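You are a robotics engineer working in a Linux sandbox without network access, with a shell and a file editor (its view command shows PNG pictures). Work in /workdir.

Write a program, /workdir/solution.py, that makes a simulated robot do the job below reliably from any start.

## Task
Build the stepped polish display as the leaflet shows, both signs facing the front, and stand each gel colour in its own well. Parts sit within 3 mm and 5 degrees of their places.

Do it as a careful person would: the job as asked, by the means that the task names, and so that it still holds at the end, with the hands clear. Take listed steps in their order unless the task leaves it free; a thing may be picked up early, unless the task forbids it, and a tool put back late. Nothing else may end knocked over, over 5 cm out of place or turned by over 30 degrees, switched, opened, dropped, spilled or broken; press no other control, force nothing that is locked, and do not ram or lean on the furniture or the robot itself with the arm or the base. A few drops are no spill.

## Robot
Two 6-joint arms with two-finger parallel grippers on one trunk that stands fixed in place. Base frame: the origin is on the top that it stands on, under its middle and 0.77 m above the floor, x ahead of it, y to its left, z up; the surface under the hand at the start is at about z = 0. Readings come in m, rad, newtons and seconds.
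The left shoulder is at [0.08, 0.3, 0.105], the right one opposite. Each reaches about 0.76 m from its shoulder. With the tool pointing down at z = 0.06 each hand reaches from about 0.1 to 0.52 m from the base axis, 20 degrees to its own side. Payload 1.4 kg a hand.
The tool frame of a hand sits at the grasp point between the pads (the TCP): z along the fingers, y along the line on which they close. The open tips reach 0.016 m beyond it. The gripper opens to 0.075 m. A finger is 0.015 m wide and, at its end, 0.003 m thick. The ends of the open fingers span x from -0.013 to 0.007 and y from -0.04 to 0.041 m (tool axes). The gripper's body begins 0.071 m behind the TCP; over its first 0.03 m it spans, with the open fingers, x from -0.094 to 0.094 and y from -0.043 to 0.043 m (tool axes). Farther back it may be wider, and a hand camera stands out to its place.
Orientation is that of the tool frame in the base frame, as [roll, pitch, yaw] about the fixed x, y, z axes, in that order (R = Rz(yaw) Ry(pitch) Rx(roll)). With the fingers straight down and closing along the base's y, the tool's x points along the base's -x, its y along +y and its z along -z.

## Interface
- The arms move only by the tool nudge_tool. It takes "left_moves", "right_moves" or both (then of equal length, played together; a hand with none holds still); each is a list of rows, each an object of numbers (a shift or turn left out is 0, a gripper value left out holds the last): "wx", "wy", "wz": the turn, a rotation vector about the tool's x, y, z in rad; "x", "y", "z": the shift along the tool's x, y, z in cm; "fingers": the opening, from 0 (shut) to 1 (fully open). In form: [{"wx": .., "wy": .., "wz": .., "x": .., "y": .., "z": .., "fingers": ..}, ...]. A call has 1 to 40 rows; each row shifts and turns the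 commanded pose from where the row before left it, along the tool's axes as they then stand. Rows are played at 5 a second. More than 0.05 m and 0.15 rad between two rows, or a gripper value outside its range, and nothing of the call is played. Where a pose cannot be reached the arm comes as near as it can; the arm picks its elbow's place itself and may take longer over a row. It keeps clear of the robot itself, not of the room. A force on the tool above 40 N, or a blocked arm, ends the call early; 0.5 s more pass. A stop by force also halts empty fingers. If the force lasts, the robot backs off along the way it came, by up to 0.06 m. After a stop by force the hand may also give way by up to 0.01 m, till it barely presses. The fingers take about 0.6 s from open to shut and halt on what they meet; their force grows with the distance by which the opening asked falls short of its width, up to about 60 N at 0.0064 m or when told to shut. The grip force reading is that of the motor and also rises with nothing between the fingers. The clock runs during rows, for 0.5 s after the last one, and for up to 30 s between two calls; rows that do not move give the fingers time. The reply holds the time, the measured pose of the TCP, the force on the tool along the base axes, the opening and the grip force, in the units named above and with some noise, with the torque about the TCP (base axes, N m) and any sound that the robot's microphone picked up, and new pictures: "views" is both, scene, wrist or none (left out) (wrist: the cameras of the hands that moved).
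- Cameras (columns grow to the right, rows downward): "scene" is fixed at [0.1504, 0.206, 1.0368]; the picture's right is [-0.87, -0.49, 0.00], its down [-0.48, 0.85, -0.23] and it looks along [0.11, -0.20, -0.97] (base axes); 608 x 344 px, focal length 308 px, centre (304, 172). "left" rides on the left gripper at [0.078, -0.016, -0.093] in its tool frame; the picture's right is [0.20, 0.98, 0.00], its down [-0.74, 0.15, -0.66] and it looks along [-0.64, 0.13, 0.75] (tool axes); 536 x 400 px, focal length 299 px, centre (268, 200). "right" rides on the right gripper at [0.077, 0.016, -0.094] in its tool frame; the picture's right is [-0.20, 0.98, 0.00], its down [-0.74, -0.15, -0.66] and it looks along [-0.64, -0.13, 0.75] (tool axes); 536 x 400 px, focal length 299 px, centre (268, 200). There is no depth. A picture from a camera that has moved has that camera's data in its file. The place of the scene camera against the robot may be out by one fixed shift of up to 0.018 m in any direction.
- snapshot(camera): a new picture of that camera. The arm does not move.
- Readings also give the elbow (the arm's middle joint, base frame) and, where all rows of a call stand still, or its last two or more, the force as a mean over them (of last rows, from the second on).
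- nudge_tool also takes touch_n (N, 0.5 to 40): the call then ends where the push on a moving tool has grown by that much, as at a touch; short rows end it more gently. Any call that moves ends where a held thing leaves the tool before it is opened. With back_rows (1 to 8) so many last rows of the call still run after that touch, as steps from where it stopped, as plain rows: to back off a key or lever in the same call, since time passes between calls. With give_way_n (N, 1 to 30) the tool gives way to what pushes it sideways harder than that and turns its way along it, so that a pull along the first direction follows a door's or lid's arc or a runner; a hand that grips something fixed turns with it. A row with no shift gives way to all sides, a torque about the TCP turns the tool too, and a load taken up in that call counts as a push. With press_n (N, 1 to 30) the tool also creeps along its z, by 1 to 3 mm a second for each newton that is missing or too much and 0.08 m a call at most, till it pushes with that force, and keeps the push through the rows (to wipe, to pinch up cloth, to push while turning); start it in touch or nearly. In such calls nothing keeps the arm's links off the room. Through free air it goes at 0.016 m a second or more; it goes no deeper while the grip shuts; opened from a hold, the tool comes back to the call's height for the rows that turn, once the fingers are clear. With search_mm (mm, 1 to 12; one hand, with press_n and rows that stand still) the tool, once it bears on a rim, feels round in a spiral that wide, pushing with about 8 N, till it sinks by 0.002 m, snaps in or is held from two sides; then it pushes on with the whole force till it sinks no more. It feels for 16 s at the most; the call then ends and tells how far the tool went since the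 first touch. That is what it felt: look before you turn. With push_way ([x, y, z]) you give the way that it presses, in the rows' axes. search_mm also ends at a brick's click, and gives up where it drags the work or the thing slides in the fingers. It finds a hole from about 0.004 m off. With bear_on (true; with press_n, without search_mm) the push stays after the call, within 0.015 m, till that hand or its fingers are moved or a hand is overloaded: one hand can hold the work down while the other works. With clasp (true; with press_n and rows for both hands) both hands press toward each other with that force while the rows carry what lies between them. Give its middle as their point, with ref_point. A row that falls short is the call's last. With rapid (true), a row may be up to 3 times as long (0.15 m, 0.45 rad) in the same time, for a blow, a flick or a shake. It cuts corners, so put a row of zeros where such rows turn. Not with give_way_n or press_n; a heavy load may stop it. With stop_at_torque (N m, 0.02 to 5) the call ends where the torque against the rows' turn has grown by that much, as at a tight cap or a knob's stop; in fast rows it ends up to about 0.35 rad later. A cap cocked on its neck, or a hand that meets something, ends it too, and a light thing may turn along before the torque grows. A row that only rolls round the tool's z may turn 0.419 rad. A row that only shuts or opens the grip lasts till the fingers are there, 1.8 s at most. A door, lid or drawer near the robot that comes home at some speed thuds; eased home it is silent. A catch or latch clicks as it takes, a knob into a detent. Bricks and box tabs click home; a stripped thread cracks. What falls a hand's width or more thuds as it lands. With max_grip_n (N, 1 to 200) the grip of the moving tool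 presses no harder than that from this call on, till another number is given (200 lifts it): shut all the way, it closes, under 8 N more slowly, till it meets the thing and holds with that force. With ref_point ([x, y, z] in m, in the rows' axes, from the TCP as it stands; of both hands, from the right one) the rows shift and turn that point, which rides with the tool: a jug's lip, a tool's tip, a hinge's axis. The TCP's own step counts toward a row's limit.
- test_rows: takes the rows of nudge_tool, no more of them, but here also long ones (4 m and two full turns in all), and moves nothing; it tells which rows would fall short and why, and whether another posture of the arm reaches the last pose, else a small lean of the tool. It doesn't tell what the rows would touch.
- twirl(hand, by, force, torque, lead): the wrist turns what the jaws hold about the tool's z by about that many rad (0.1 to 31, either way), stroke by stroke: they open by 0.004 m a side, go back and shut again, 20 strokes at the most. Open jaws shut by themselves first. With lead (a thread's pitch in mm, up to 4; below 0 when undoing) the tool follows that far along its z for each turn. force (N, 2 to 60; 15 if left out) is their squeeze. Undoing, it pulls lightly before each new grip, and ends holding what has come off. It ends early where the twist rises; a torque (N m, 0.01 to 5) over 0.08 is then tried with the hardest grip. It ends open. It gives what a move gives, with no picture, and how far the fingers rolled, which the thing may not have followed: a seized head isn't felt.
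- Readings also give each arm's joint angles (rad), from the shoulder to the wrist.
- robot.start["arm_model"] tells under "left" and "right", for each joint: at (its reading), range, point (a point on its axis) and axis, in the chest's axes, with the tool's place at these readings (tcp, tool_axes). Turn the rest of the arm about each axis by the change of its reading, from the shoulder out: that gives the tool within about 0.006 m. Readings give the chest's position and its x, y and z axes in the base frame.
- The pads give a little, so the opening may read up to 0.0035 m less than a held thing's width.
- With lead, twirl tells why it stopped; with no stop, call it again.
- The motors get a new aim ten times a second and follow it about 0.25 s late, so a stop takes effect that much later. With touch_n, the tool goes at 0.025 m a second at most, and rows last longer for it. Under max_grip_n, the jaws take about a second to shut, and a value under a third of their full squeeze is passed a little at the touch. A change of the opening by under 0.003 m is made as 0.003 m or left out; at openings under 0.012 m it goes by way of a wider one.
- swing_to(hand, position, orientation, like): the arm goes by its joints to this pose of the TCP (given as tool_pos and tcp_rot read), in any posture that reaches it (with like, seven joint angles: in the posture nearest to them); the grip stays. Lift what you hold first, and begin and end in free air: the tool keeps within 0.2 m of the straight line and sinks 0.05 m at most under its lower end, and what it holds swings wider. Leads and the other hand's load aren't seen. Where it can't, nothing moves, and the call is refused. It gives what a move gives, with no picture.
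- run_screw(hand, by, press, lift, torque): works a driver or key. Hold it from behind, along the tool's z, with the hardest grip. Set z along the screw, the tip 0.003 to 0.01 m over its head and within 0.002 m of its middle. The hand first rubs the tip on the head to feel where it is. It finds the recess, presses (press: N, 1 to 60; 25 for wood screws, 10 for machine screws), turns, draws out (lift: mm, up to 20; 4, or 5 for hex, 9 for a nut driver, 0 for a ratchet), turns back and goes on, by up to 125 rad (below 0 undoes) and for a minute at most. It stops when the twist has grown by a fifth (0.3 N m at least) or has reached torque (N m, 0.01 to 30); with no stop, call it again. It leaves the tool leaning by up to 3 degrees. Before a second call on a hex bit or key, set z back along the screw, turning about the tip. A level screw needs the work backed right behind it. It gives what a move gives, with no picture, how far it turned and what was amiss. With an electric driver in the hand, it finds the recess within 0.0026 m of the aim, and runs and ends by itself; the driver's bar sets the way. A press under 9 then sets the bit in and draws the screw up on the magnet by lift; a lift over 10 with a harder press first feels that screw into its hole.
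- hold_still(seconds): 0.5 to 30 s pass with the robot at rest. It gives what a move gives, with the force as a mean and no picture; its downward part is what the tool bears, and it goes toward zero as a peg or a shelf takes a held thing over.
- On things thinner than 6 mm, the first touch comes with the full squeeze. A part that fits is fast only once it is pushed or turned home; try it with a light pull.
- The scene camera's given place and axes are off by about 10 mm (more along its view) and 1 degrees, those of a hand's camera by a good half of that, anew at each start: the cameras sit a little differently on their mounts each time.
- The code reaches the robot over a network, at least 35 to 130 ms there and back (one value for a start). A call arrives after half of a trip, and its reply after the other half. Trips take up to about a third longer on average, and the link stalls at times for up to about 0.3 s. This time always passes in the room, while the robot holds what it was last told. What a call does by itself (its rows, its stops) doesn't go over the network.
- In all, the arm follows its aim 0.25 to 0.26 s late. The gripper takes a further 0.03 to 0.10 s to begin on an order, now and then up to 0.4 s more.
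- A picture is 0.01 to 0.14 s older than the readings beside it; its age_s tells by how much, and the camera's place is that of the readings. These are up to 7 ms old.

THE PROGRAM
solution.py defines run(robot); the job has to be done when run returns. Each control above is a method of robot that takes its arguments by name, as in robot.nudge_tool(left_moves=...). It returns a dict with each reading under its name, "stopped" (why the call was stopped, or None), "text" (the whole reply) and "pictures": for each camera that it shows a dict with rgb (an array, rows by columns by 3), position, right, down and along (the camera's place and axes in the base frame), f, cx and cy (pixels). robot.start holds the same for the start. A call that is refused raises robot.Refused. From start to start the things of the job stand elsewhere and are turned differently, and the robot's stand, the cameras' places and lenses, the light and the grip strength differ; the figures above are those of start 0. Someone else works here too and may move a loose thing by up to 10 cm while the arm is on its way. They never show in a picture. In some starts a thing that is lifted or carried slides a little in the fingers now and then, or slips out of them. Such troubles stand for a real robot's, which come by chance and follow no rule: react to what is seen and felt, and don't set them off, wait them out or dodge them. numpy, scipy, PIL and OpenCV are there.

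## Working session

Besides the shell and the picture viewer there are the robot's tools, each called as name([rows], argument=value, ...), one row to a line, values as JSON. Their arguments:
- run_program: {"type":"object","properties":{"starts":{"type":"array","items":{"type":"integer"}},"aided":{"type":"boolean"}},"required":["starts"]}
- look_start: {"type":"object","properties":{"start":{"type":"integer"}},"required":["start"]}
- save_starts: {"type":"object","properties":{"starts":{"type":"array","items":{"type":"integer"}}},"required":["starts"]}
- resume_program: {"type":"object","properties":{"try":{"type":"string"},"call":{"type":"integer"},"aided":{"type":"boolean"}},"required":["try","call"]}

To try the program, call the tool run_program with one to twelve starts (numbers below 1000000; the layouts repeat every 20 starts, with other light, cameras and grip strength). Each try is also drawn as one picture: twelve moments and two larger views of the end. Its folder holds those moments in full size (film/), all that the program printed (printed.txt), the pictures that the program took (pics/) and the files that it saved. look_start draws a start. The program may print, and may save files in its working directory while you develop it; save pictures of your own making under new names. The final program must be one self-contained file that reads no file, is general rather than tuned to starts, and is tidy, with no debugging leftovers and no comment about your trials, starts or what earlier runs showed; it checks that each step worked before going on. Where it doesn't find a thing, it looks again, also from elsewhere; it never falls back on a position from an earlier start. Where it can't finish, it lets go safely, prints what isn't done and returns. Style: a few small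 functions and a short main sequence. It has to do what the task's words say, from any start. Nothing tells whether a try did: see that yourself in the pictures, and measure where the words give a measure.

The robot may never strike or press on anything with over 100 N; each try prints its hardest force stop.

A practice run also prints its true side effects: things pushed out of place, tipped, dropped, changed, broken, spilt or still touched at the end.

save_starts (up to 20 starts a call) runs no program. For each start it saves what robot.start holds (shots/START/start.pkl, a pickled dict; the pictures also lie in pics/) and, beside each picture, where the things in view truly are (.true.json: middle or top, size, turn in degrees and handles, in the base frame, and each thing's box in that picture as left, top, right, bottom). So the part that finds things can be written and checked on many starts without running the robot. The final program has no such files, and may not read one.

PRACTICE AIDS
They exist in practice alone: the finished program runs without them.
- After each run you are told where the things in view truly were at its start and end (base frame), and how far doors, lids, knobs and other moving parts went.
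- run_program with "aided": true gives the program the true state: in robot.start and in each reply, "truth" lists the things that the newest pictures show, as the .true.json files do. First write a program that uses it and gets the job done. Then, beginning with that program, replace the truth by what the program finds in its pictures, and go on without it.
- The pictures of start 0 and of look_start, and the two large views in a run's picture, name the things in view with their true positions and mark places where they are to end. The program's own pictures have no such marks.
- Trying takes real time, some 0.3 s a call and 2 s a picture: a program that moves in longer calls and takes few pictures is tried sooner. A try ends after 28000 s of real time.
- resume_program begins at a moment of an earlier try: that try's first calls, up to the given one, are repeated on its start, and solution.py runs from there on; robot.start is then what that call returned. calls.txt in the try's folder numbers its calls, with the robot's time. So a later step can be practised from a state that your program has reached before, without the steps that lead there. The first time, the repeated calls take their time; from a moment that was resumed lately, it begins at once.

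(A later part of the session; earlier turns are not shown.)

View /workdir/runs/046_start21/film.png

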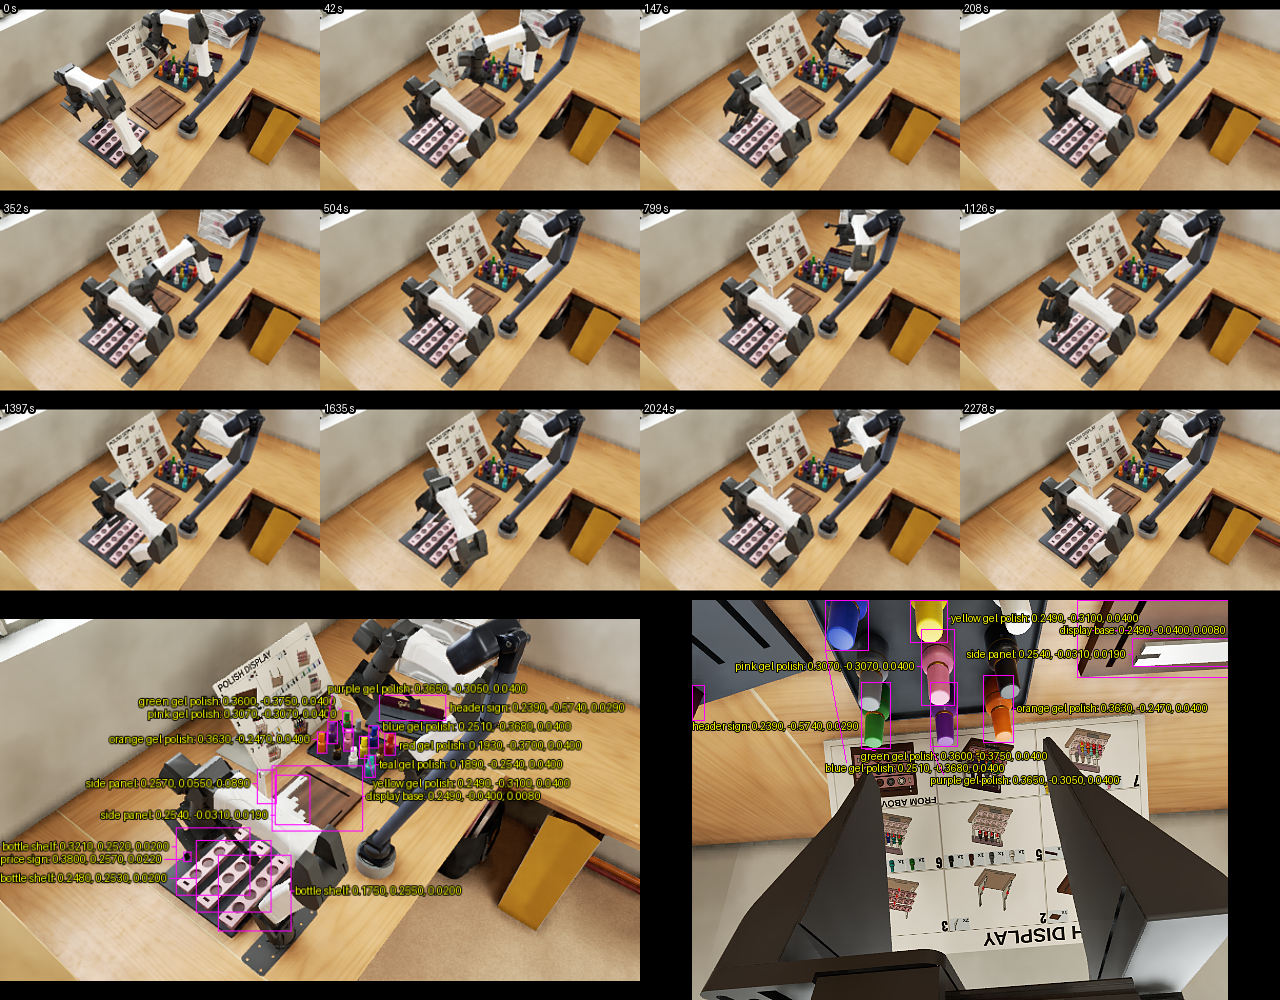

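```bash
cd /workdir && ls && wc -l src/*.py && cat build.sh && cat dbg.py
```

```text
b1.py
build.sh
cal10.pkl
cal18.py
col.pkl
dbg.py
dev.py
e1.py
e10.py
e2.py
e3.py
e4.py
e5.py
e6.py
e7.py
e8.py
e9.py
ed.py
empty.py
ex1.py
ex10.py
ex11.py
ex12.py
ex13.py
ex14.py
ex15.py
ex16.py
ex17.py
ex18.py
ex19.py
ex2.py
ex3.py
ex4.py
ex5.py
ex6.py
ex7.py
ex8.py
ex9.py
exlib.py
f1.py
f2.py
fit0.py
h1.py
h2.py
h3.py
h4.py
h5.py
hp.py
hs.py
kin.py
lg.sh
m1.py
m2.py
m3.py
m4.py
meas.py
mo.py
mont.py
obs.py
p1.py
p2.py
pics
pl.py
q1.py
q2.py
runs
s1.py
s2.py
s3.py
s4.py
s5.py
s6.py
shots
sight.pkl
slips.py
solution.py
src
src_v1
src_v2
src_v3
src_v4
src_v5
src_v6
st.py
start0
t1.py
t10.py
t11.py
t12.py
t13.py
t2.py
t3.py
t4.py
t5.py
t6.py
t7.py
t7b.py
t8.py
t9.py
v
views.py
w1.py
w2.py
w3.py
w4.py
w5.py
xs.pkl
z1.py
z2.py
   92 src/a_geom.py
  171 src/b_shapes.py
  280 src/c_vision.py
  211 src/d_arm.py
   61 src/e_calib.py
  120 src/f_way.py
  163 src/g_find.py
  297 src/h_hand.py
  111 src/i_base.py
  166 src/j_job.py
 1672 total
#!/bin/bash
cat src/*.py dbg.py $1 > solution.py
cat >> solution.py <<'F'

_run=run
def run(robot):
    import traceback
    try: _run(robot)
    except BaseException as e: LOG('CRASH',traceback.format_exc()[-900:]);print('CRASH',str(e)[:100])
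F
python3 -c "exec(open('solution.py').read())"

import pickle,os,json,glob
np.set_printoptions(precision=2,suppress=True,linewidth=200,legacy='1.25')
def P(T): return '(%.1f %.1f %.1f y%.1f t%.1f)'%(*T[:3,3],heading(T),tilt(T))
_n=[0]
def _overlay(shot,things,s=1.5):
    im=cv2.resize(shot.rgb.astype(np.uint8),None,fx=s,fy=s,interpolation=cv2.INTER_CUBIC).copy()
    for t in things:
        r=shot.edges(t)
        if not len(r):continue
        px,n=shot.trace(t.pose,r);m=shot.match(t.pose,r,2);ok=(m[2]>.1)&(abs(((m[0]-px)*n).sum(1))<.9)
        for u,o in zip(px,ok): cv2.circle(im,tuple(int(v) for v in np.round(((u+.5)*s-.5)*16)),10,(0,255,0) if o else (255,0,0),-1,cv2.LINE_AA,4)
    return im
def LOG(*a,shots=(),things=()):
    tag=''
    if shots:
        _n[0]+=1;tag='#%d'%_n[0]
        _dump(_n[0],a,shots[0],things)
        cv2.imwrite('o%03d.jpg'%_n[0],np.hstack([_overlay(s,things) for s in shots])[...,::-1],[cv2.IMWRITE_JPEG_QUALITY,92])
    with open('log.txt','a') as f: print(tag,*[round(x,2) if isinstance(x,float) else x for x in a],file=f)
def truths(robot_start_no):
    d={(t['name'],tuple(t['centre'])):t for f in glob.glob(f'/workdir/shots/{robot_start_no%20}/pics/*.true.json') for t in json.load(open(f))['things']}
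    return [(t['name'],at(1000*t['centre'][0],1000*t['centre'][1],1000*t['foot_top_z'][0],t['yaw'])) for t in d.values()]
def which(base):
    return min(range(20),key=lambda s:norm(offset(dict(truths(s))['display base'],base)/spread(1,1)))
PECKS=[];CHOSE={}
def NAME(t): return t.colour or [n for n in ('PANEL','SHELF','HEADER','PRICE','BOTTLE','BASE') if globals()[n] is t.shape][0]

def _sname(shape):
    for n in ('PANEL','SHELF','HEADER','PRICE','BOTTLE','BASE','WRIST','CAMERA'):
        if globals()[n] is shape: return n
    return 'F%d'%FINGERS.index(shape)
def _dump(k,a,shot,things):
    bodies=list(dict.fromkeys(b for t in [shot.camera,*shot.blockers,*things] for b in t.chain()))
    ix=lambda b:None if b is None else bodies.index(b)
    d=dict(k=k,text=str(a[0]),sum=int(shot.rgb.sum()),f=shot.focal,c=shot.centre+.5,cam=ix(shot.camera),blockers=[ix(b) for b in shot.blockers],things=[ix(b) for b in things],
        bodies=[(b.local,b.doubt,b.shape and _sname(b.shape),ix(b.parent),b.home,b.colour,b.support,b.seen) for b in bodies])
    with open('scenes.pkl','ab') as f: pickle.dump(d,f)

def _hues(m,names):
    i,j=linear_sum_assignment(m);c=m[i,j].sum();out=[]
    for a,b in zip(i,j):
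        n=m.copy();n[a,b]=1e3;p,q=linear_sum_assignment(n)
        out.append('%s %.2f/%.2f%s'%(names[b],m[a,b],min(n[p,q].sum()-c,9),'' if m[a].argmin()==b else '!'+names[m[a].argmin()]))
    return ' '.join(out)
```

```bash
cd /workdir && cat src/a_geom.py src/b_shapes.py
```

```text
"""Builds the stepped polish display and fills it with the twelve gel colours.

Lengths are in mm and poses are 4 x 4 matrices. Every part is known by its edges,
which are fitted to the pictures of the hand cameras: one hand works while the
other watches, and each part is lined up with its place before it is lowered.
"""
import contextlib
import dataclasses
import functools
import itertools

import cv2
import numpy as np
from numpy.linalg import inv, norm
from scipy.optimize import least_squares, linear_sum_assignment
from scipy.spatial import ConvexHull
from scipy.spatial.transform import Rotation

DEG = np.pi / 180


class Failed(Exception):
    """A step did not work out."""


# ---------------------------------------------------------------- geometry

def rot(vector):
    return cv2.Rodrigues(np.asarray(vector, float))[0]


def pose(position, rotation=np.eye(3)):
    T = np.eye(4)
    T[:3, :3], T[:3, 3] = rotation, position
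    return T


def at(x=0, y=0, z=0, yaw=0):
    return pose([x, y, z], rot([0, 0, yaw * DEG]))


def up(height):
    return pose([0, 0, height])


def tool(x, y, z, yaw=0, lean=0):
    """A hand whose camera faces along yaw, its fingers leaning that way from straight down."""
    return at(x, y, z, yaw) @ pose([0, 0, 0], rot([0, -lean * DEG, 0]) @ np.diag([-1., 1, -1]))


def apply(T, points):
    return np.asarray(points) @ T[:3, :3].T + T[:3, 3]


def moved(T, twist):
    return T @ pose(twist[:3], rot(twist[3:]))


def offset(A, B):
    """The twist that moves A to B, in A's axes."""
    D = inv(A) @ B
    return np.r_[D[:3, 3], Rotation.from_matrix(D[:3, :3]).as_rotvec()]


def heading(T):
    return np.arctan2(T[1, 0], T[0, 0]) / DEG


def tilt(T):
    return np.arccos(np.clip(T[2, 2], -1, 1)) / DEG


def wrap(angle):
    return (angle + 180) % 360 - 180


def level(T):
    return at(*T[:3, 3], heading(T))


def grid(*axes):
    return np.stack(np.meshgrid(*axes, indexing="ij"), -1).reshape(-1, len(axes)).astype(float)


def span(reach, step):
    return np.arange(-(reach // step), reach // step + 1) * step


def spread(shift, turn):
    """Standard deviations of a pose, from mm and degrees."""
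    return np.r_[np.broadcast_to(shift, 3), np.broadcast_to(turn, 3) * DEG]


# ---------------------------------------------------------------- the parts' shapes

def loop(corners, hole=False):
    """Edges (start, end, dark) round the corners; a hole, anticlockwise, is dark inside."""
    return [(a, b, hole) for a, b in zip(corners, np.roll(corners, -1, 0))]


def rectangle(x, y, width, depth, z):
    return np.array([(x + i * width / 2, y + j * depth / 2, z)
                     for i, j in ((-1, -1), (1, -1), (1, 1), (-1, 1))])


def circle(x, radius, z, count=32):
    angles = np.arange(count) * 2 * np.pi / count
    return np.c_[x + radius * np.cos(angles), radius * np.sin(angles), np.full(count, z)]


def prism(a, b):
    return loop(a) + loop(b) + [(p, q, False) for p, q in zip(a, b)]


def sample(edges, step):
    """Rows of point, direction and dark flag along the edges."""
    rows = [np.zeros((0, 7))]
    for a, b, dark in edges:
        a, b = np.array(a, float), np.array(b, float)
        length = norm(b - a)
        count = max(1, round(length / step))
        points = a + np.outer((np.arange(count) + .5) / count, b - a)
        rows.append(np.c_[points, np.tile(np.r_[(b - a) / length, dark], (count, 1))])
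    return np.vstack(rows)


class Shape:
    """Edges to look for, convex solids that hide and collide, and spots that pass a test of colour."""

    def __init__(self, edges, solids, step=3., looks=(), sunk=-np.inf):
        self.edges, self.looks = sample(edges, step), dict(looks)
        self.sunk = sunk  # below this height the edges are inside a rack
        self.corners = np.vstack(solids)
        struts = [(a, b, False) for solid in solids if len(solid) < 12 for a, b in itertools.combinations(solid, 2)]
        cloud = np.vstack([self.corners, sample(struts, 7)[:, :3]])
        self.cloud = cloud[np.unique(cloud // 5, axis=0, return_index=True)[1].tolist() + list(range(len(self.corners)))]
        self.solids = [np.unique(ConvexHull(s).equations.round(5), axis=0) for s in solids]

    def outline(self, eye):
        return self.edges

    def hides(self, points, eye, margin):
        hidden = np.zeros(len(points), bool)
        for planes in self.solids:
            here = points @ planes[:, :3].T + planes[:, 3] - margin
            there = planes[:, :3] @ eye + planes[:, 3] - margin
            cut = here / np.where(here == there, 1e-9, here - there)
            enter = np.where(here > 0, np.where(there > 0, 2, cut), 0).max(1)
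            leave = np.where((here <= 0) & (there > 0), cut, 1).min(1)
            hidden |= enter < leave
        return hidden

    def distance(self, points, far=20):
        points = points[((points > self.corners.min(0) - far) & (points < self.corners.max(0) + far)).all(1)]
        return min((points @ p[:, :3].T + p[:, 3]).max(1).min(initial=far) for p in self.solids)


class Turned(Shape):
    """A shape of round sections, each a list of (radius, height); its outline depends on the eye."""

    def __init__(self, sections, rims):
        self.sections = sections
        super().__init__([edge for rim in rims for edge in loop(circle(0, *rim))],
                         [np.vstack([circle(0, *ring, 24) for ring in section]) for section in sections])

    def outline(self, eye):
        flanks = []
        for section, side in itertools.product(self.sections, (-1, 1)):
            angle = np.arctan2(eye[1], eye[0]) + side * np.arccos(min(section[0][0] / norm(eye[:2]), 1))
            flanks.append([(r * np.cos(angle), r * np.sin(angle), z) for r, z in section[:2]] + [False])
        return np.vstack([self.edges, sample(flanks, 1.5)])


class Sign(Shape):
    """A card of 4 mm from one half of its outline. Its ends tell where it is only when it is seen from a face."""

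    def __init__(self, half, looks):
        profile, (x, z) = half + [(-x, z) for x, z in half[::-1]], np.max(half, 0)
        sides = [edge for y in (-2, 2) for edge in loop([(x, y, z) for x, z in profile])]
        tips = [((x, -2, z), (x, 2, z), False) for x, z in profile if z == half[-1][1]]
        super().__init__([(a, b, dark) for a, b, dark in sides if a[2] == b[2]], [grid((-x, x), (-2, 2), (0, z))],
                         2.5, looks, RACK)
        self.ends, self.tips = sample([(a, b, dark) for a, b, dark in sides if a[2] != b[2]], 1), sample(tips, .7)

    def outline(self, eye):
        return np.vstack([self.edges, self.ends if abs(eye[1]) > 35 else self.tips[self.tips[:, 0] * eye[0] > 0]])


def is_brown(r, g, b):
    return (r > 1.08 * g) & (r > 1.12 * b) & (g < 135)


def is_pink(r, g, b):
    return (r > .98 * g) & (b > .88 * g) & (r > 100)


def is_white(r, g, b):
    return (r < 1.3 * b) & (g > 90)


def is_black(r, g, b):
    return (g < 55) & (r < 1.5 * g + 6)


def is_plum(r, g, b):
    return (g < 55) & (r > 1.4 * g + 3)


def is_lettered(r, g, b):
    ground = cv2.morphologyEx(g, cv2.MORPH_OPEN, np.ones((9, 9)))
    return cv2.dilate(np.uint8((ground < 55) & (g > 1.4 * ground + 15)), np.ones((3, 3))) > 0


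def board(width, depth, holes, looks):
    foot, top = rectangle(0, 0, width, depth, 0), rectangle(0, 0, width, depth, 16)
    rims = [edge for hole in holes for edge in loop(hole, True)]
    return Shape(prism(foot, top) + rims, [np.vstack([foot, top])], 3, looks)


def side_panel():
    profile, blocks = [(-80, 0)], [(58, 80, 0, 145), (58, 66.5, 0, 165), (71.5, 80, 0, 165)]
    for y, z in STEPS:
        profile += [(y - 23, z), (y - 8, z), (y - 8, z + 16), (y + 8, z + 16), (y + 8, z), (y + 23, z)]
        blocks += [(y - 23, 80, 0, z), (y - 8, y + 8, 0, z + 16)]
    profile += [(58, 165), (66.5, 165), (66.5, 145), (71.5, 145), (71.5, 165), (80, 165), (80, 0)]
    faces = [np.array([(x, y, z) for y, z in profile]) for x in (-3, 3)]
    spots = [(0, y, z + h) for y, z in STEPS for h in (-4, 8)] + [(0, 69, z) for z in (30, 70, 110)]
    return Shape(prism(*faces), [grid((-3, 3), b[:2], b[2:]) for b in blocks], 2.5, {is_white: np.array(spots)}, RACK)


def finger(side):
    tip, back, heel = (5.5, -.4, 16), (-6, -.4, 16), (-48, 2, -30)
    flank = [(5.5, 2.9, 16), (5.7, 7.45, -10.5), (5.8, 23.7, -50)]
    edges = [(tip, back), (back, heel), (tip, (5.8, 3.3, -55)), flank[:2], flank[1:]]
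    waist = [flank[1], (5.7, 1, -10.5), (-30, 1, -10.5), (-30, 6, -10.5)]
    solids = [[tip, back, flank[0], (-6, 2.9, 16)] + waist,
              waist + [flank[2], (5.8, 3, -50), heel, (-48, 14, -30), (-48, 3, -50), (-48, 24, -50)],
              [heel, (-48, 14, -30), *grid([-94], (3, 26), (-46, -62)), *grid([9], (3, 26), (-50, -62))]]
    mirror = np.array([1, side, 1])
    return Shape([(a * mirror, b * mirror, False) for a, b in edges], [s * mirror for s in solids], 1.5)


RACK = 13
STEPS = ((-57, 20), (-11, 45), (35, 70))  # middle and height of a side panel's steps
WELLS = (-63, -21, 21, 63)
COLOURS = dict(white=(215, 210, 205), grey=(88, 88, 90), brown=(90, 46, 24), black=(32, 25, 20),
               green=(37, 95, 28), teal=(40, 165, 168), blue=(40, 52, 146), purple=(80, 27, 105),
               pink=(192, 108, 136), red=(180, 30, 33), orange=(184, 80, 14), yellow=(210, 188, 35))
BASE = board(240, 200, [rectangle(-95, 8, 7, 161, 16), rectangle(95, 8, 7, 161, 16), rectangle(0, -87, 81, 5, 16)],
             {is_brown: grid((-110, -60, 0, 60, 110), (-70, 0, 90), [16])})
SHELF = board(220, 42, [rectangle(x, 0, 7, 17, 16) for x in (-95, 95)] + [circle(x, 15.05, 16) for x in WELLS],
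              {is_pink: grid((-104, -84, -42, 0, 42, 84, 104), (-14, 14), [16])})
HEADER = Sign([(91.5, 0), (91.5, 10), (98.5, 10), (98.5, 0), (110, 0), (110, 42), (107.7, 47.7), (102, 50)],
              {is_plum: grid((-100, -80, -60, 60, 80, 100), [0], (20, 40)), is_lettered: grid(span(40, 8), [0], [25])})
PRICE = Sign([(40, 0), (40, 36)],
             {is_black: grid((-36, 36), [0], (14, 22, 32)), is_lettered: grid(span(25, 5), [0], [23])})
PANEL = side_panel()
BOTTLE = Turned([[(14, 0), (14, 30), (12.5, 36), (9.5, 39)], [(9.55, 42), (8.6, 70.8), (7.6, 71.8)]],
                [(14, .6), (14.15, 23.55), (14.15, 25.3), (9.7, 39.3), (9.7, 42.7), (7.6, 71.8)])
FINGERS = finger(-1), finger(1)
WRIST = Shape([], [grid((-94, 10), (-44, 44), (-84, -55)), grid((-94, -14), (-30, 30), (-195, -84))])
CAMERA = Shape([], [grid((-13, 13), (-13, 13), (-26, 0))])
SHOULDER = Shape([], [np.vstack([circle(0, *ring, 16) for ring in ((60, 0), (44, 130), (25, 165))])])
```

```bash
cd /workdir && cat src/c_vision.py src/d_arm.py
```

```text
# ---------------------------------------------------------------- seeing

class Body:
    """A pose on a parent (or in the room), how unsure it is, and a shape if it has one."""

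    def __init__(self, local, doubt=np.zeros(6), shape=None, parent=None):
        self.local, self.doubt, self.shape, self.parent = local, doubt, shape, parent
        self.support = self.seen = self.merit = 0
        self.home = self.colour = None  # its place on the parent once it is seated, and the colour of a gel
        self.original = None

    @property
    def pose(self):
        return self.parent.pose @ self.local if self.parent else self.local

    def chain(self):
        return [self] + (self.parent.chain() if self.parent else [])

    def attach(self, parent, doubt, home=None):
        self.local = inv(parent.pose) @ self.pose if parent else self.pose
        self.parent, self.doubt, self.home = parent, doubt, home

    def double(self, parent, doubt=np.zeros(6)):
        """A stand-in at the same place that moves with this parent and can be fitted on its own."""
        body = Body(inv(parent.pose) @ self.pose, doubt, self.shape, parent)
        body.original = self
        return body


class Shot:
    """A picture, the camera that took it and the bodies that may block the view."""

    def __init__(self, picture, camera, blockers):
        self.rgb, self.camera, self.blockers = picture["rgb"], camera, blockers
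        self.focal, self.centre = picture["f"], np.array([picture["cx"], picture["cy"]]) - .5
        self.size = np.array(self.rgb.shape[1::-1])
        self.image = cv2.GaussianBlur(self.rgb.astype(np.float32), (0, 0), .7)
        self.maps = {}

    def fix_to(self, parent):
        """Keep the camera and the hands where they are now against this body."""
        self.camera = self.camera.double(parent)
        self.blockers = [body if parent in body.chain() else body.double(parent) for body in self.blockers]
        return self

    def project(self, points):
        local = apply(inv(self.camera.pose), points)
        return local[..., :2] / np.maximum(local[..., 2:], 1) * self.focal + self.centre

    def in_view(self, points, own=None, skip=None):
        pixels, eye = self.project(points), self.camera.pose[:3, 3]
        free = ((pixels > 4) & (pixels < self.size - 5)).all(1)
        for body in {*self.blockers, own} - {None, skip}:
            back = inv(body.pose)
            margin = -.15 if body is own else 1.2
            free[free] = ~body.shape.hides(apply(back, points[free]), apply(back, eye), margin)
        return free

    def edges(self, thing):
        rows = thing.shape.outline(apply(inv(thing.pose), self.camera.pose[:3, 3]))
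        points = apply(thing.pose, rows[:, :3])
        return rows[self.in_view(points, thing, thing.original) & (points[:, 2] > thing.shape.sunk)]

    def trace(self, T, rows):
        """Where edge samples fall in the picture, and their normals there."""
        pixels = self.project(apply(T, rows[:, :3]))
        along = self.project(apply(T, rows[:, :3] + .1 * rows[:, 3:6])) - pixels
        return pixels, along[:, ::-1] * [-1, 1] / (norm(along, axis=1, keepdims=True) + 1e-9)

    def match(self, T, rows, window):
        """The likeliest real edge across each sample: pixel, normal, weight and bright side."""
        pixels, normals = self.trace(T, rows)
        steps = span(window + 1.5, .5)
        profile = 0
        for aside in (-1.2, 0, 1.2):
            line = pixels + aside * normals[:, ::-1] * [-1, 1]
            spots = (line[:, None] + steps[:, None] * normals[:, None]).astype(np.float32)
            profile += cv2.remap(self.image, spots, None, cv2.INTER_CUBIC, None, cv2.BORDER_REPLICATE) / 3
        change, steps = profile[:, 2:] - profile[:, :-2], steps[2:-2]
        slope, rise = norm(change, axis=2), np.sign(change.sum(2))[:, 1:-1]
        before, peak, after = slope[:, :-2], slope[:, 1:-1], slope[:, 2:]
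        strength = peak / np.sqrt(profile[:, 2:-2].mean(2).clip(0) / 100 + .15)
        strength *= (peak > before) & (peak >= after) & (rise * rows[:, 6:] >= 0)
        best = np.arange(len(rows)), (np.sqrt(strength) * np.exp(-(steps / window) ** 2)).argmax(1)
        shift = steps[best[1]] + (.25 * (before - after) / np.minimum(before - 2 * peak + after, -1e-6))[best]
        weight = np.clip((strength[best] - 3) / 10, 0, 1)
        return pixels + np.where(weight > 0, shift, 0)[:, None] * normals, normals, weight, rise[best]

    def edge_maps(self, slack):
        """For eight directions, how much of an edge there is within slack pixels."""
        if slack not in self.maps:
            dx, dy = (cv2.Sobel(np.sqrt(self.image + 10), -1, i, 1 - i) / 8 for i in (1, 0))
            maps = []
            for angle in np.arange(8) * np.pi / 8:
                across = norm(dx * np.cos(angle) + dy * np.sin(angle), axis=2)
                along = norm(dy * np.cos(angle) - dx * np.sin(angle), axis=2)
                edge = np.clip((across - 1.5 * along) / .5, 0, 1).astype(np.float32)
                edge = cv2.dilate(edge, np.ones((2 * slack - 1,) * 2))
                maps.append(cv2.GaussianBlur(edge, (0, 0), .5 * slack + .3))
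            self.maps[slack] = np.array(maps)
        return self.maps[slack]

    def clean_maps(self, slack):
        """The edge maps, marked down where the picture is busy with edges of all directions."""
        if -slack not in self.maps:
            maps = self.edge_maps(slack)
            self.maps[-slack] = maps - .7 * np.roll(maps, 4, 0)
        return self.maps[-slack]

    def index(self, points):
        pixels = np.rint(self.project(points)).astype(int).clip(0, self.size - 1)
        return pixels[..., 1], pixels[..., 0]

    def ways(self, T, rows):
        """Which of the eight edge maps each edge sample belongs to."""
        normals = self.trace(T, rows)[1]
        return np.rint(np.arctan2(normals[:, 1], normals[:, 0]) * 8 / np.pi).astype(int) % 8

    def coloured(self, test):
        if test not in self.maps:
            self.maps[test] = test(*self.image.transpose(2, 0, 1))
        return self.maps[test]

    def free(self):
        """For every fourth pixel, whether it looks past the hand."""
        rows, columns = np.arange(0, self.size[1], 4), np.arange(0, self.size[0], 4)
        rays = (grid(rows, columns)[:, ::-1] - self.centre) / self.focal
        return self.in_view(apply(self.camera.pose, 170 * np.c_[rays, np.ones(len(rays))])).reshape(len(rows), -1)

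    def gather(self, maps, points, *layers):
        """For each set of points, the sum of the maps' values there and how many of them are in view."""
        v, u = self.index(points)
        shown = self.free[v // 4, u // 4]
        return np.array([(maps[(*layers, v, u)] * shown).sum(1), shown.sum(1)])

    def score(self, thing, shifts, slack):
        """The edge evidence for the thing at each of these shifts in the room."""
        rows = self.edges(thing)
        rows = rows[::len(rows) // 150 + 1]
        v, u = self.index(apply(thing.pose, rows[:, :3]) + shifts[:, None])
        return self.edge_maps(slack)[self.ways(thing.pose, rows), v, u].sum(1)


def snap(shots, body, things, shifts, slack=1):
    """Shift the body, along its own axes, to where the things' edges agree best with the pictures."""
    total = -1e-3 * norm(shifts, axis=1)
    for shot, thing in itertools.product(shots, things):
        sense = (body in thing.chain()) - (body in shot.camera.chain())
        if sense:
            total += shot.score(thing, sense * shifts @ body.pose[:3, :3].T, slack)
    body.local = body.local @ pose(shifts[total.argmax()])


def edge_equations(shot, thing, rows, found, bodies):
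    """The edge samples' misses in pixels, and their derivatives by each body's twist."""
    points, camera = apply(thing.pose, rows[:, :3]), shot.camera.pose
    local, (pixels, normals) = apply(inv(camera), points), found[:2]
    pull = np.c_[normals, -(normals * local[:, :2]).sum(1) / local[:, 2]] * shot.focal / local[:, 2:]
    pull = pull @ camera[:3, :3].T
    columns = []
    for body in bodies:
        sense = (body in thing.chain()) - (body in shot.camera.chain())
        T = body.pose
        columns.append(sense * body.doubt * np.c_[pull @ T[:3, :3], np.cross(points - T[:3, 3], pull) @ T[:3, :3]])
    return ((pixels - shot.project(points)) * normals).sum(1), np.hstack(columns)


def unsure(shots, things):
    chains = [body for end in things + [shot.camera for shot in shots] for body in end.chain()]
    return [body for body in dict.fromkeys(chains) if body.doubt.any()]


def restore(saved):
    for body, local in saved.items():
        body.local = local


def fit(shots, things, windows=(4, 3, 2, 2)):
    """Move all unsure bodies until the things' edges lie on those in the pictures."""
    bodies = unsure(shots, things)
    starts, count = [body.local if body.home is None else body.home for body in bodies], 6 * len(bodies)
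    twists = [offset(start, body.local) / np.where(body.doubt, body.doubt, 1) for start, body in zip(starts, bodies)]
    state = np.r_[np.ravel(twists), np.zeros(len(shots))]  # the last tell how far each picture's bright sides swell
    pairs = [(k, shot, thing, shot.edges(thing)) for k, shot in enumerate(shots) for thing in things]
    pairs = [pair for pair in pairs if len(pair[3])]
    hits = {thing: [] for thing in things}
    for window in windows:
        matches = [shot.match(thing.pose, rows, window) for _, shot, thing, rows in pairs]
        for _ in range(3):
            normal, gradient = np.eye(len(state)), -state
            hits = {thing: [] for thing in things}
            for (k, shot, thing, rows), found in zip(pairs, matches):
                miss, jacobian = edge_equations(shot, thing, rows, found, bodies)
                swell = np.outer(-.15 * found[3], np.arange(len(shots)) == k)
                jacobian, miss = np.c_[jacobian, swell], miss - swell @ state[count:]
                weight = 2.5 / window * found[2] / (1 + (5 * miss / window) ** 2)
                normal = normal + jacobian.T * weight @ jacobian
                gradient = gradient + jacobian.T * weight @ miss
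                hits[thing] += list((found[2] > .1) & (abs(miss) < .8))
            state = state + np.linalg.solve(normal, gradient)
            for k, (body, start) in enumerate(zip(bodies, starts)):
                body.local = moved(start, state[6 * k:6 * k + 6] * body.doubt)
    for thing, hit in hits.items():
        thing.seen, thing.support = len(hit), sum(hit) / max(len(hit), 20)


def support(things):
    """The share of these things' edges that the last fit found."""
    return sum(thing.support * thing.seen for thing in things) / max(sum(thing.seen for thing in things), 100)


def likeness(shots, shape, places, yaw, slack):
    """How much of the shape's colour and outline the pictures show, at each of these places."""
    turn, score = at(yaw=yaw), np.zeros(len(places))
    likely = np.ones(len(places), bool)
    for test, spots in shape.looks.items():
        points = apply(turn, spots) + places[likely, None]
        hits, shown = np.sum([shot.gather(shot.coloured(test), points) for shot in shots], 0)
        likely[likely] = hits > .5 * np.maximum(shown, .4 * len(spots) * len(shots) ** .5)
    tiles = places[:, :2] // 70 @ [1, 100]
    for tile in np.unique(tiles[likely]):
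        kept, found = likely & (tiles == tile), []
        T = at(*places[kept].mean(0), yaw)
        for shot in shots:
            eye = apply(inv(T), shot.camera.pose[:3, 3])
            rows = shape.outline(eye)
            rows = rows[::len(rows) // 200 + 1]
            rows = rows[~shape.hides(rows[:, :3], eye, -.15)]
            points = apply(turn, rows[:, :3]) + places[kept, None]
            found.append(shot.gather(shot.clean_maps(slack), points, shot.ways(T, rows)) / len(rows))
        hits, shown = np.sum(found, 0)
        score[kept] = hits / (.7 * shown + .3 * len(shots) ** .5)
    return score


def search(shots, shape, places, yaws, doubt, slack, count):
    """Upright bodies of this shape that the pictures may show among these places, the best first."""
    scores, found = np.array([likeness(shots, shape, places, yaw, slack) for yaw in yaws if count]), []
    start = {body: body.local for body in unsure(shots, [])}
    while len(found) < count and scores.max() > .15:
        i, j = np.unravel_index(scores.argmax(), scores.shape)
        found.append(Body(at(*places[j], yaws[i]), doubt, shape))
        fit(shots, found[-1:], (3 * slack, 2 * slack, slack, 3, 2))
        restore(start)
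        found[-1].merit = scores.max() ** .5 * found[-1].support
        scores[np.ix_(abs(wrap(yaws - yaws[i])) < 12, norm(places - places[j], axis=1) < 14)] = 0
    return sorted(found, key=lambda thing: -thing.merit)


def best_fit(shots, things, mover, twists, shifts, bonus=0, slack=2):
    """Fit the things as they are, with a bonus, and from the best shift after each twist; keep what suits the first."""
    thing, bodies = things[0], unsure(shots, things)
    start = {body: body.local for body in bodies}
    best = -1, 0, 0, start
    for twist in [None, *twists]:
        restore(start)
        if twist is not None:
            mover.local = moved(mover.local, twist)
            snap(shots, mover, [thing], shifts, slack)
        fit(shots, things, (10, 6, 4, 3, 2, 2) if np.any(twist) else (4, 3, 2, 2))
        score = thing.support + bonus * (twist is None)
        if score > best[0] + .02:
            best = score, thing.support, thing.seen, {body: body.local for body in bodies}
        if best[0] > (.92 if twist is not None else .97):
            break
    thing.support, thing.seen = best[1:3]
    restore(best[3])
    return thing.support


def hone(shots, thing, reach, sizes=(1, -1)):
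    """Fit one thing that may be off by reach and turned by these multiples of its doubt; gives its support."""
    axes = [axis for axis in np.diag(thing.doubt)[3:] if norm(axis) > DEG]
    shifts = grid(*[span(d, max(1, reach / 8)) for d in np.minimum(reach, 3 * thing.doubt[:3])])
    twists = [np.zeros(6)] + [size * axis for size in sizes for axis in axes]
    if thing.shape is SHELF:  # its edges also fit nearly as well one well farther along
        twists[1:1] = np.outer((42, -42), np.eye(6)[0])
    return best_fit(shots, [thing], thing, twists, shifts, slack=2 + (reach > 12))

# ---------------------------------------------------------------- moving

def tool_reading(reply, name):
    rotation = Rotation.from_euler("xyz", reply[name + "_tcp_rot"]).as_matrix()
    return pose(1000 * np.array(reply[name + "_tool_pos"]), rotation)


def frame(position, axes):
    return pose(1000 * np.array(position), Rotation.from_matrix(np.transpose(axes)).as_matrix())


def camera_reading(picture):
    return frame(picture["position"], [picture["right"], picture["down"], picture["along"]])


class Arm(Body):
    """An arm; as a body it is the true pose of its tool, as far as that is known."""

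    def __init__(self, robot, name):
        super().__init__(np.eye(4))
        self.robot, self.name, self.side = robot, name, 1 if name == "left" else -1
        start, joints = robot.start, [0, 1, 3, 4, 5, 6]
        model, chest = start["arm_model"][name], np.array([0, 0, .105])
        self.rest, self.limits = np.array(model["at"])[joints], np.array(model["range"])[joints]
        self.pivots, self.axes = 1000 * (np.array(model["point"])[joints] + chest), np.array(model["axis"])[joints]
        self.rest_pose = frame(model["tcp"] + chest, model["tool_axes"])
        self.command = tool_reading(start, name)
        self.mount = inv(self.command) @ camera_reading(start["pictures"][name])
        self.camera = Body(self.mount, parent=self)
        self.fingers = [Body(np.eye(4), shape=shape, parent=self) for shape in FINGERS]
        self.gripper = self.fingers + [Body(np.eye(4), shape=WRIST, parent=self),
                                       Body(np.eye(4), shape=CAMERA, parent=self.camera)]
        self.middle = self.solve(tool(340, 300 * self.side, 70))[0]
        self.angles, self.lead, self.expected = self.rest, np.zeros(6), self.local
        self.load = self.grasped = None
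        self.adopt(np.zeros(18))
        self.read(start)

    def adopt(self, errors):
        """Take on errors of the joints, the stand and the flange, given in their usual spreads."""
        self.errors, self.bias = errors, errors[:6] * [.8, .4, .5, 2.2, 1.7, 2.8] * DEG
        self.flange = moved(np.eye(4), errors[6:12] * spread((.6, .6, 1.5), (.25, .15, .1)))
        tip = rot((errors[12:15] * [.35, .4, .05] - [0, .45, 0]) * DEG)
        drift = self.forward(self.middle)[0][:3, 3] - tip @ self.forward(self.middle + self.bias)[0][:3, 3]
        self.stand = pose(drift + errors[15:] * [1.6, 1.4, 1], tip)

    def truly(self, angles):
        return self.stand @ self.forward(angles + self.bias)[0] @ self.flange

    def motors(self, T):
        """The motor angles that bring the tool truly to T, and how far they keep from their limits."""
        angles, solved = self.solve(inv(self.stand) @ T @ inv(self.flange))
        angles = angles - self.bias
        return angles, (np.c_[angles, -angles] - self.limits * [1, -1]).min() if solved else -1

    def forward(self, angles):
        T, pivots, axes = np.eye(4), [], []
        for pivot, axis, angle in zip(self.pivots, self.axes, angles - self.rest):
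            pivots.append(apply(T, pivot))
            axes.append(T[:3, :3] @ axis)
            turn = rot(axis * angle)
            T = T @ pose(pivot - turn @ pivot, turn)
        T = T @ self.rest_pose
        return T, np.c_[np.cross(axes, T[:3, 3] - pivots) / 200, axes].T, pivots

    def bearing(self, T):
        x, y = T[:2, 3] - self.pivots[0, :2]
        return np.arctan2(y, x) / DEG

    def solve(self, T):
        """The joint angles for a tool pose, and whether there are any."""
        angles = self.rest + [self.bearing(T) * DEG * self.axes[0, 2], 0, 0, 0, 0, 0]
        angles[5] += heading(inv(self.forward(angles)[0]) @ T) * DEG * self.axes[5] @ self.rest_pose[:3, 2]
        for _ in range(40):
            now, jacobian, _ = self.forward(angles)
            miss = (offset(now, T).reshape(2, 3) @ now[:3, :3].T / [[200], [1]]).ravel()
            if abs(miss).max() < 1e-5:
                return angles, True
            step = np.linalg.solve(jacobian.T @ jacobian + 1e-4 * np.eye(6), jacobian.T @ miss)
            angles = angles + step * min(1, .4 / abs(step).max())
        return angles, False

    def locate(self, reading):
        """Take a new reading, keeping the correction that the last pictures gave."""
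        correction = self.local @ inv(self.expected)
        self.reading, self.angles = reading, self.solve(reading)[0]
        self.expected = self.truly(self.angles)
        self.local = correction @ self.expected

    def read(self, reply):
        self.locate(tool_reading(reply, self.name))
        self.width = 1000 * reply[self.name + "_width"]
        self.force = np.array(reply[self.name + "_contact_force"])
        for body, side in zip(self.fingers, (-1, 1)):
            body.local = at(y=side * self.width / 2)

    def aim(self, T):
        """The command that should bring the tool truly to T."""
        return self.forward(self.motors(self.expected @ inv(self.local) @ T)[0] + self.lead)[0]

    def learn(self, gain=.6):
        """Lead the joints by more of what they trail their command."""
        lag = self.solve(self.command)[0] - self.angles
        self.lead = np.clip(self.lead + gain * (lag - self.lead), -.09, .09)

    def rows(self, commands):
        twists = [offset(a, b) for a, b in zip([self.command] + commands, commands)]
        return [dict(zip(("x", "y", "z", "wx", "wy", "wz"), map(float, t / [10, 10, 10, 1, 1, 1]))) for t in twists]

    def play(self, commands, opening=None):
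        for first in range(0, len(commands), 40):
            rows = self.rows(commands[first:first + 40])
            if opening is not None:
                rows[0]["fingers"] = min(opening / 75, 1)
            reply = self.robot.nudge_tool(**{self.name + "_moves": rows})
            self.read(reply)
            self.command = commands[first:first + 40][-1]
            trouble = reply["stopped"] or reply.get(self.name + " hand out of reach, approached as far as the arm can")
            if trouble:
                LOG('TROUBLE', self.name, trouble[:200], P(self.reading), P(self.command))
                self.resume()
                raise Failed(f"the {self.name} arm did not get there: {trouble}")

    def resume(self):
        """Make the place where the arm stopped its commanded pose."""
        self.command, self.lead = self.reading, np.zeros(6)
        with contextlib.suppress(self.robot.Refused):
            self.read(self.robot.swing_to(hand=self.name, position=(self.reading[:3, 3] / 1000).tolist(),
                                          orientation=Rotation.from_matrix(self.reading[:3, :3]).as_euler("xyz").tolist()))

    def line(self, start, end, pace):
        """Evenly spaced commands along a straight line, pace mm apart at most."""
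        twist = offset(start, end)
        count = int(max(norm(twist[:3]) / pace, norm(twist[3:]) / min(.12, pace / 150))) + 1
        return [moved(start, twist * k / count) for k in range(1, count + 1)]

    def arc(self, *stops):
        """Tool poses that turn all joints evenly from one set of angles to the next, easing in and out."""
        path = []
        for a, b in zip(stops, stops[1:]):
            for count in itertools.count(max(2, int(abs(b - a).max() / .2))):
                shares = np.linspace(0, 1, count + 1)
                angles = a + np.outer(shares - .1 * np.sin(2 * np.pi * shares), b - a)
                poses = [self.forward(q)[0] for q in angles]
                twists = np.array([offset(p, q) for p, q in zip(poses, poses[1:])])
                if norm(twists[:, :3], axis=1).max() < 40 and norm(twists[:, 3:], axis=1).max() < .145:
                    break
            path += poses[1:]
        return path

    def way(self, goals):
        return self.arc(self.solve(self.command)[0], *[self.motors(goal)[0] for goal in goals])

    def can_reach(self, goals):
        """Whether the robot itself finds these poses in reach, one after the other."""
        commands = self.way(goals[:1])[2::3] + [self.forward(self.motors(goal)[0])[0] for goal in goals]
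        text = self.robot.test_rows(**{self.name + "_moves": self.rows(commands)})["text"]
        LOG('TEST', text[:300], P(commands[-1])) if text != 'every row is in reach' else 0
        return "every row is in reach" in text.lower()

    def cloud(self, opening):
        """Points all over the hand, in the tool's axes."""
        return np.vstack([FINGERS[0].cloud - [0, opening / 2, 0], FINGERS[1].cloud + [0, opening / 2, 0],
                          WRIST.cloud, apply(self.camera.local, CAMERA.cloud)])

    def travel(self, *goals, opening=None):
        """Swing through free air by way of these poses."""
        self.local, self.lead, path = self.expected, np.zeros(6), self.way(goals)
        self.play(path + path[-1:], opening)

    def slide(self, goal, pace=10, opening=None):
        self.play(self.line(self.command, self.aim(goal), pace), opening)

    def settle(self, goal, tolerance=.5, tries=4, pace=6):
        """Work against the joints' friction until the tool is at the goal."""
        for _ in range(tries):
            miss = offset(goal, self.local).reshape(2, 3) @ goal[:3, :3].T * [[1, 1, .4], [80, 80, 80]]
            if norm(miss) < tolerance:
                break
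            self.slide(goal, pace)
            self.learn()

    def relax(self):
        """Stop pressing on whatever the hand touches."""
        self.lead = np.zeros(6)
        self.play(self.line(self.command, self.reading, 5))

    def grip(self, opening):
        self.play([self.command] * 3, opening)

    def recall(self, picture, blockers=()):
        """Take the pose that the arm had for this picture."""
        self.locate(camera_reading(picture) @ inv(self.mount))
        return Shot(picture, self.camera, self.gripper[:3] + list(blockers))

    def still(self, picture):
        """A shot that stays where it was taken when the arm moves on."""
        return self.recall(picture).fix_to(Body(self.pose, self.doubt))

    def picture(self):
        """A picture taken at rest."""
        for _ in range(3):
            picture, before = self.robot.snapshot(camera=self.name)["pictures"][self.name], self.reading
            self.locate(camera_reading(picture) @ inv(self.mount))
            if norm(offset(before, self.reading)[:3]) < .4:
                break
        return picture

    def shot(self, blockers=()):
        return self.recall(self.picture(), blockers)
```

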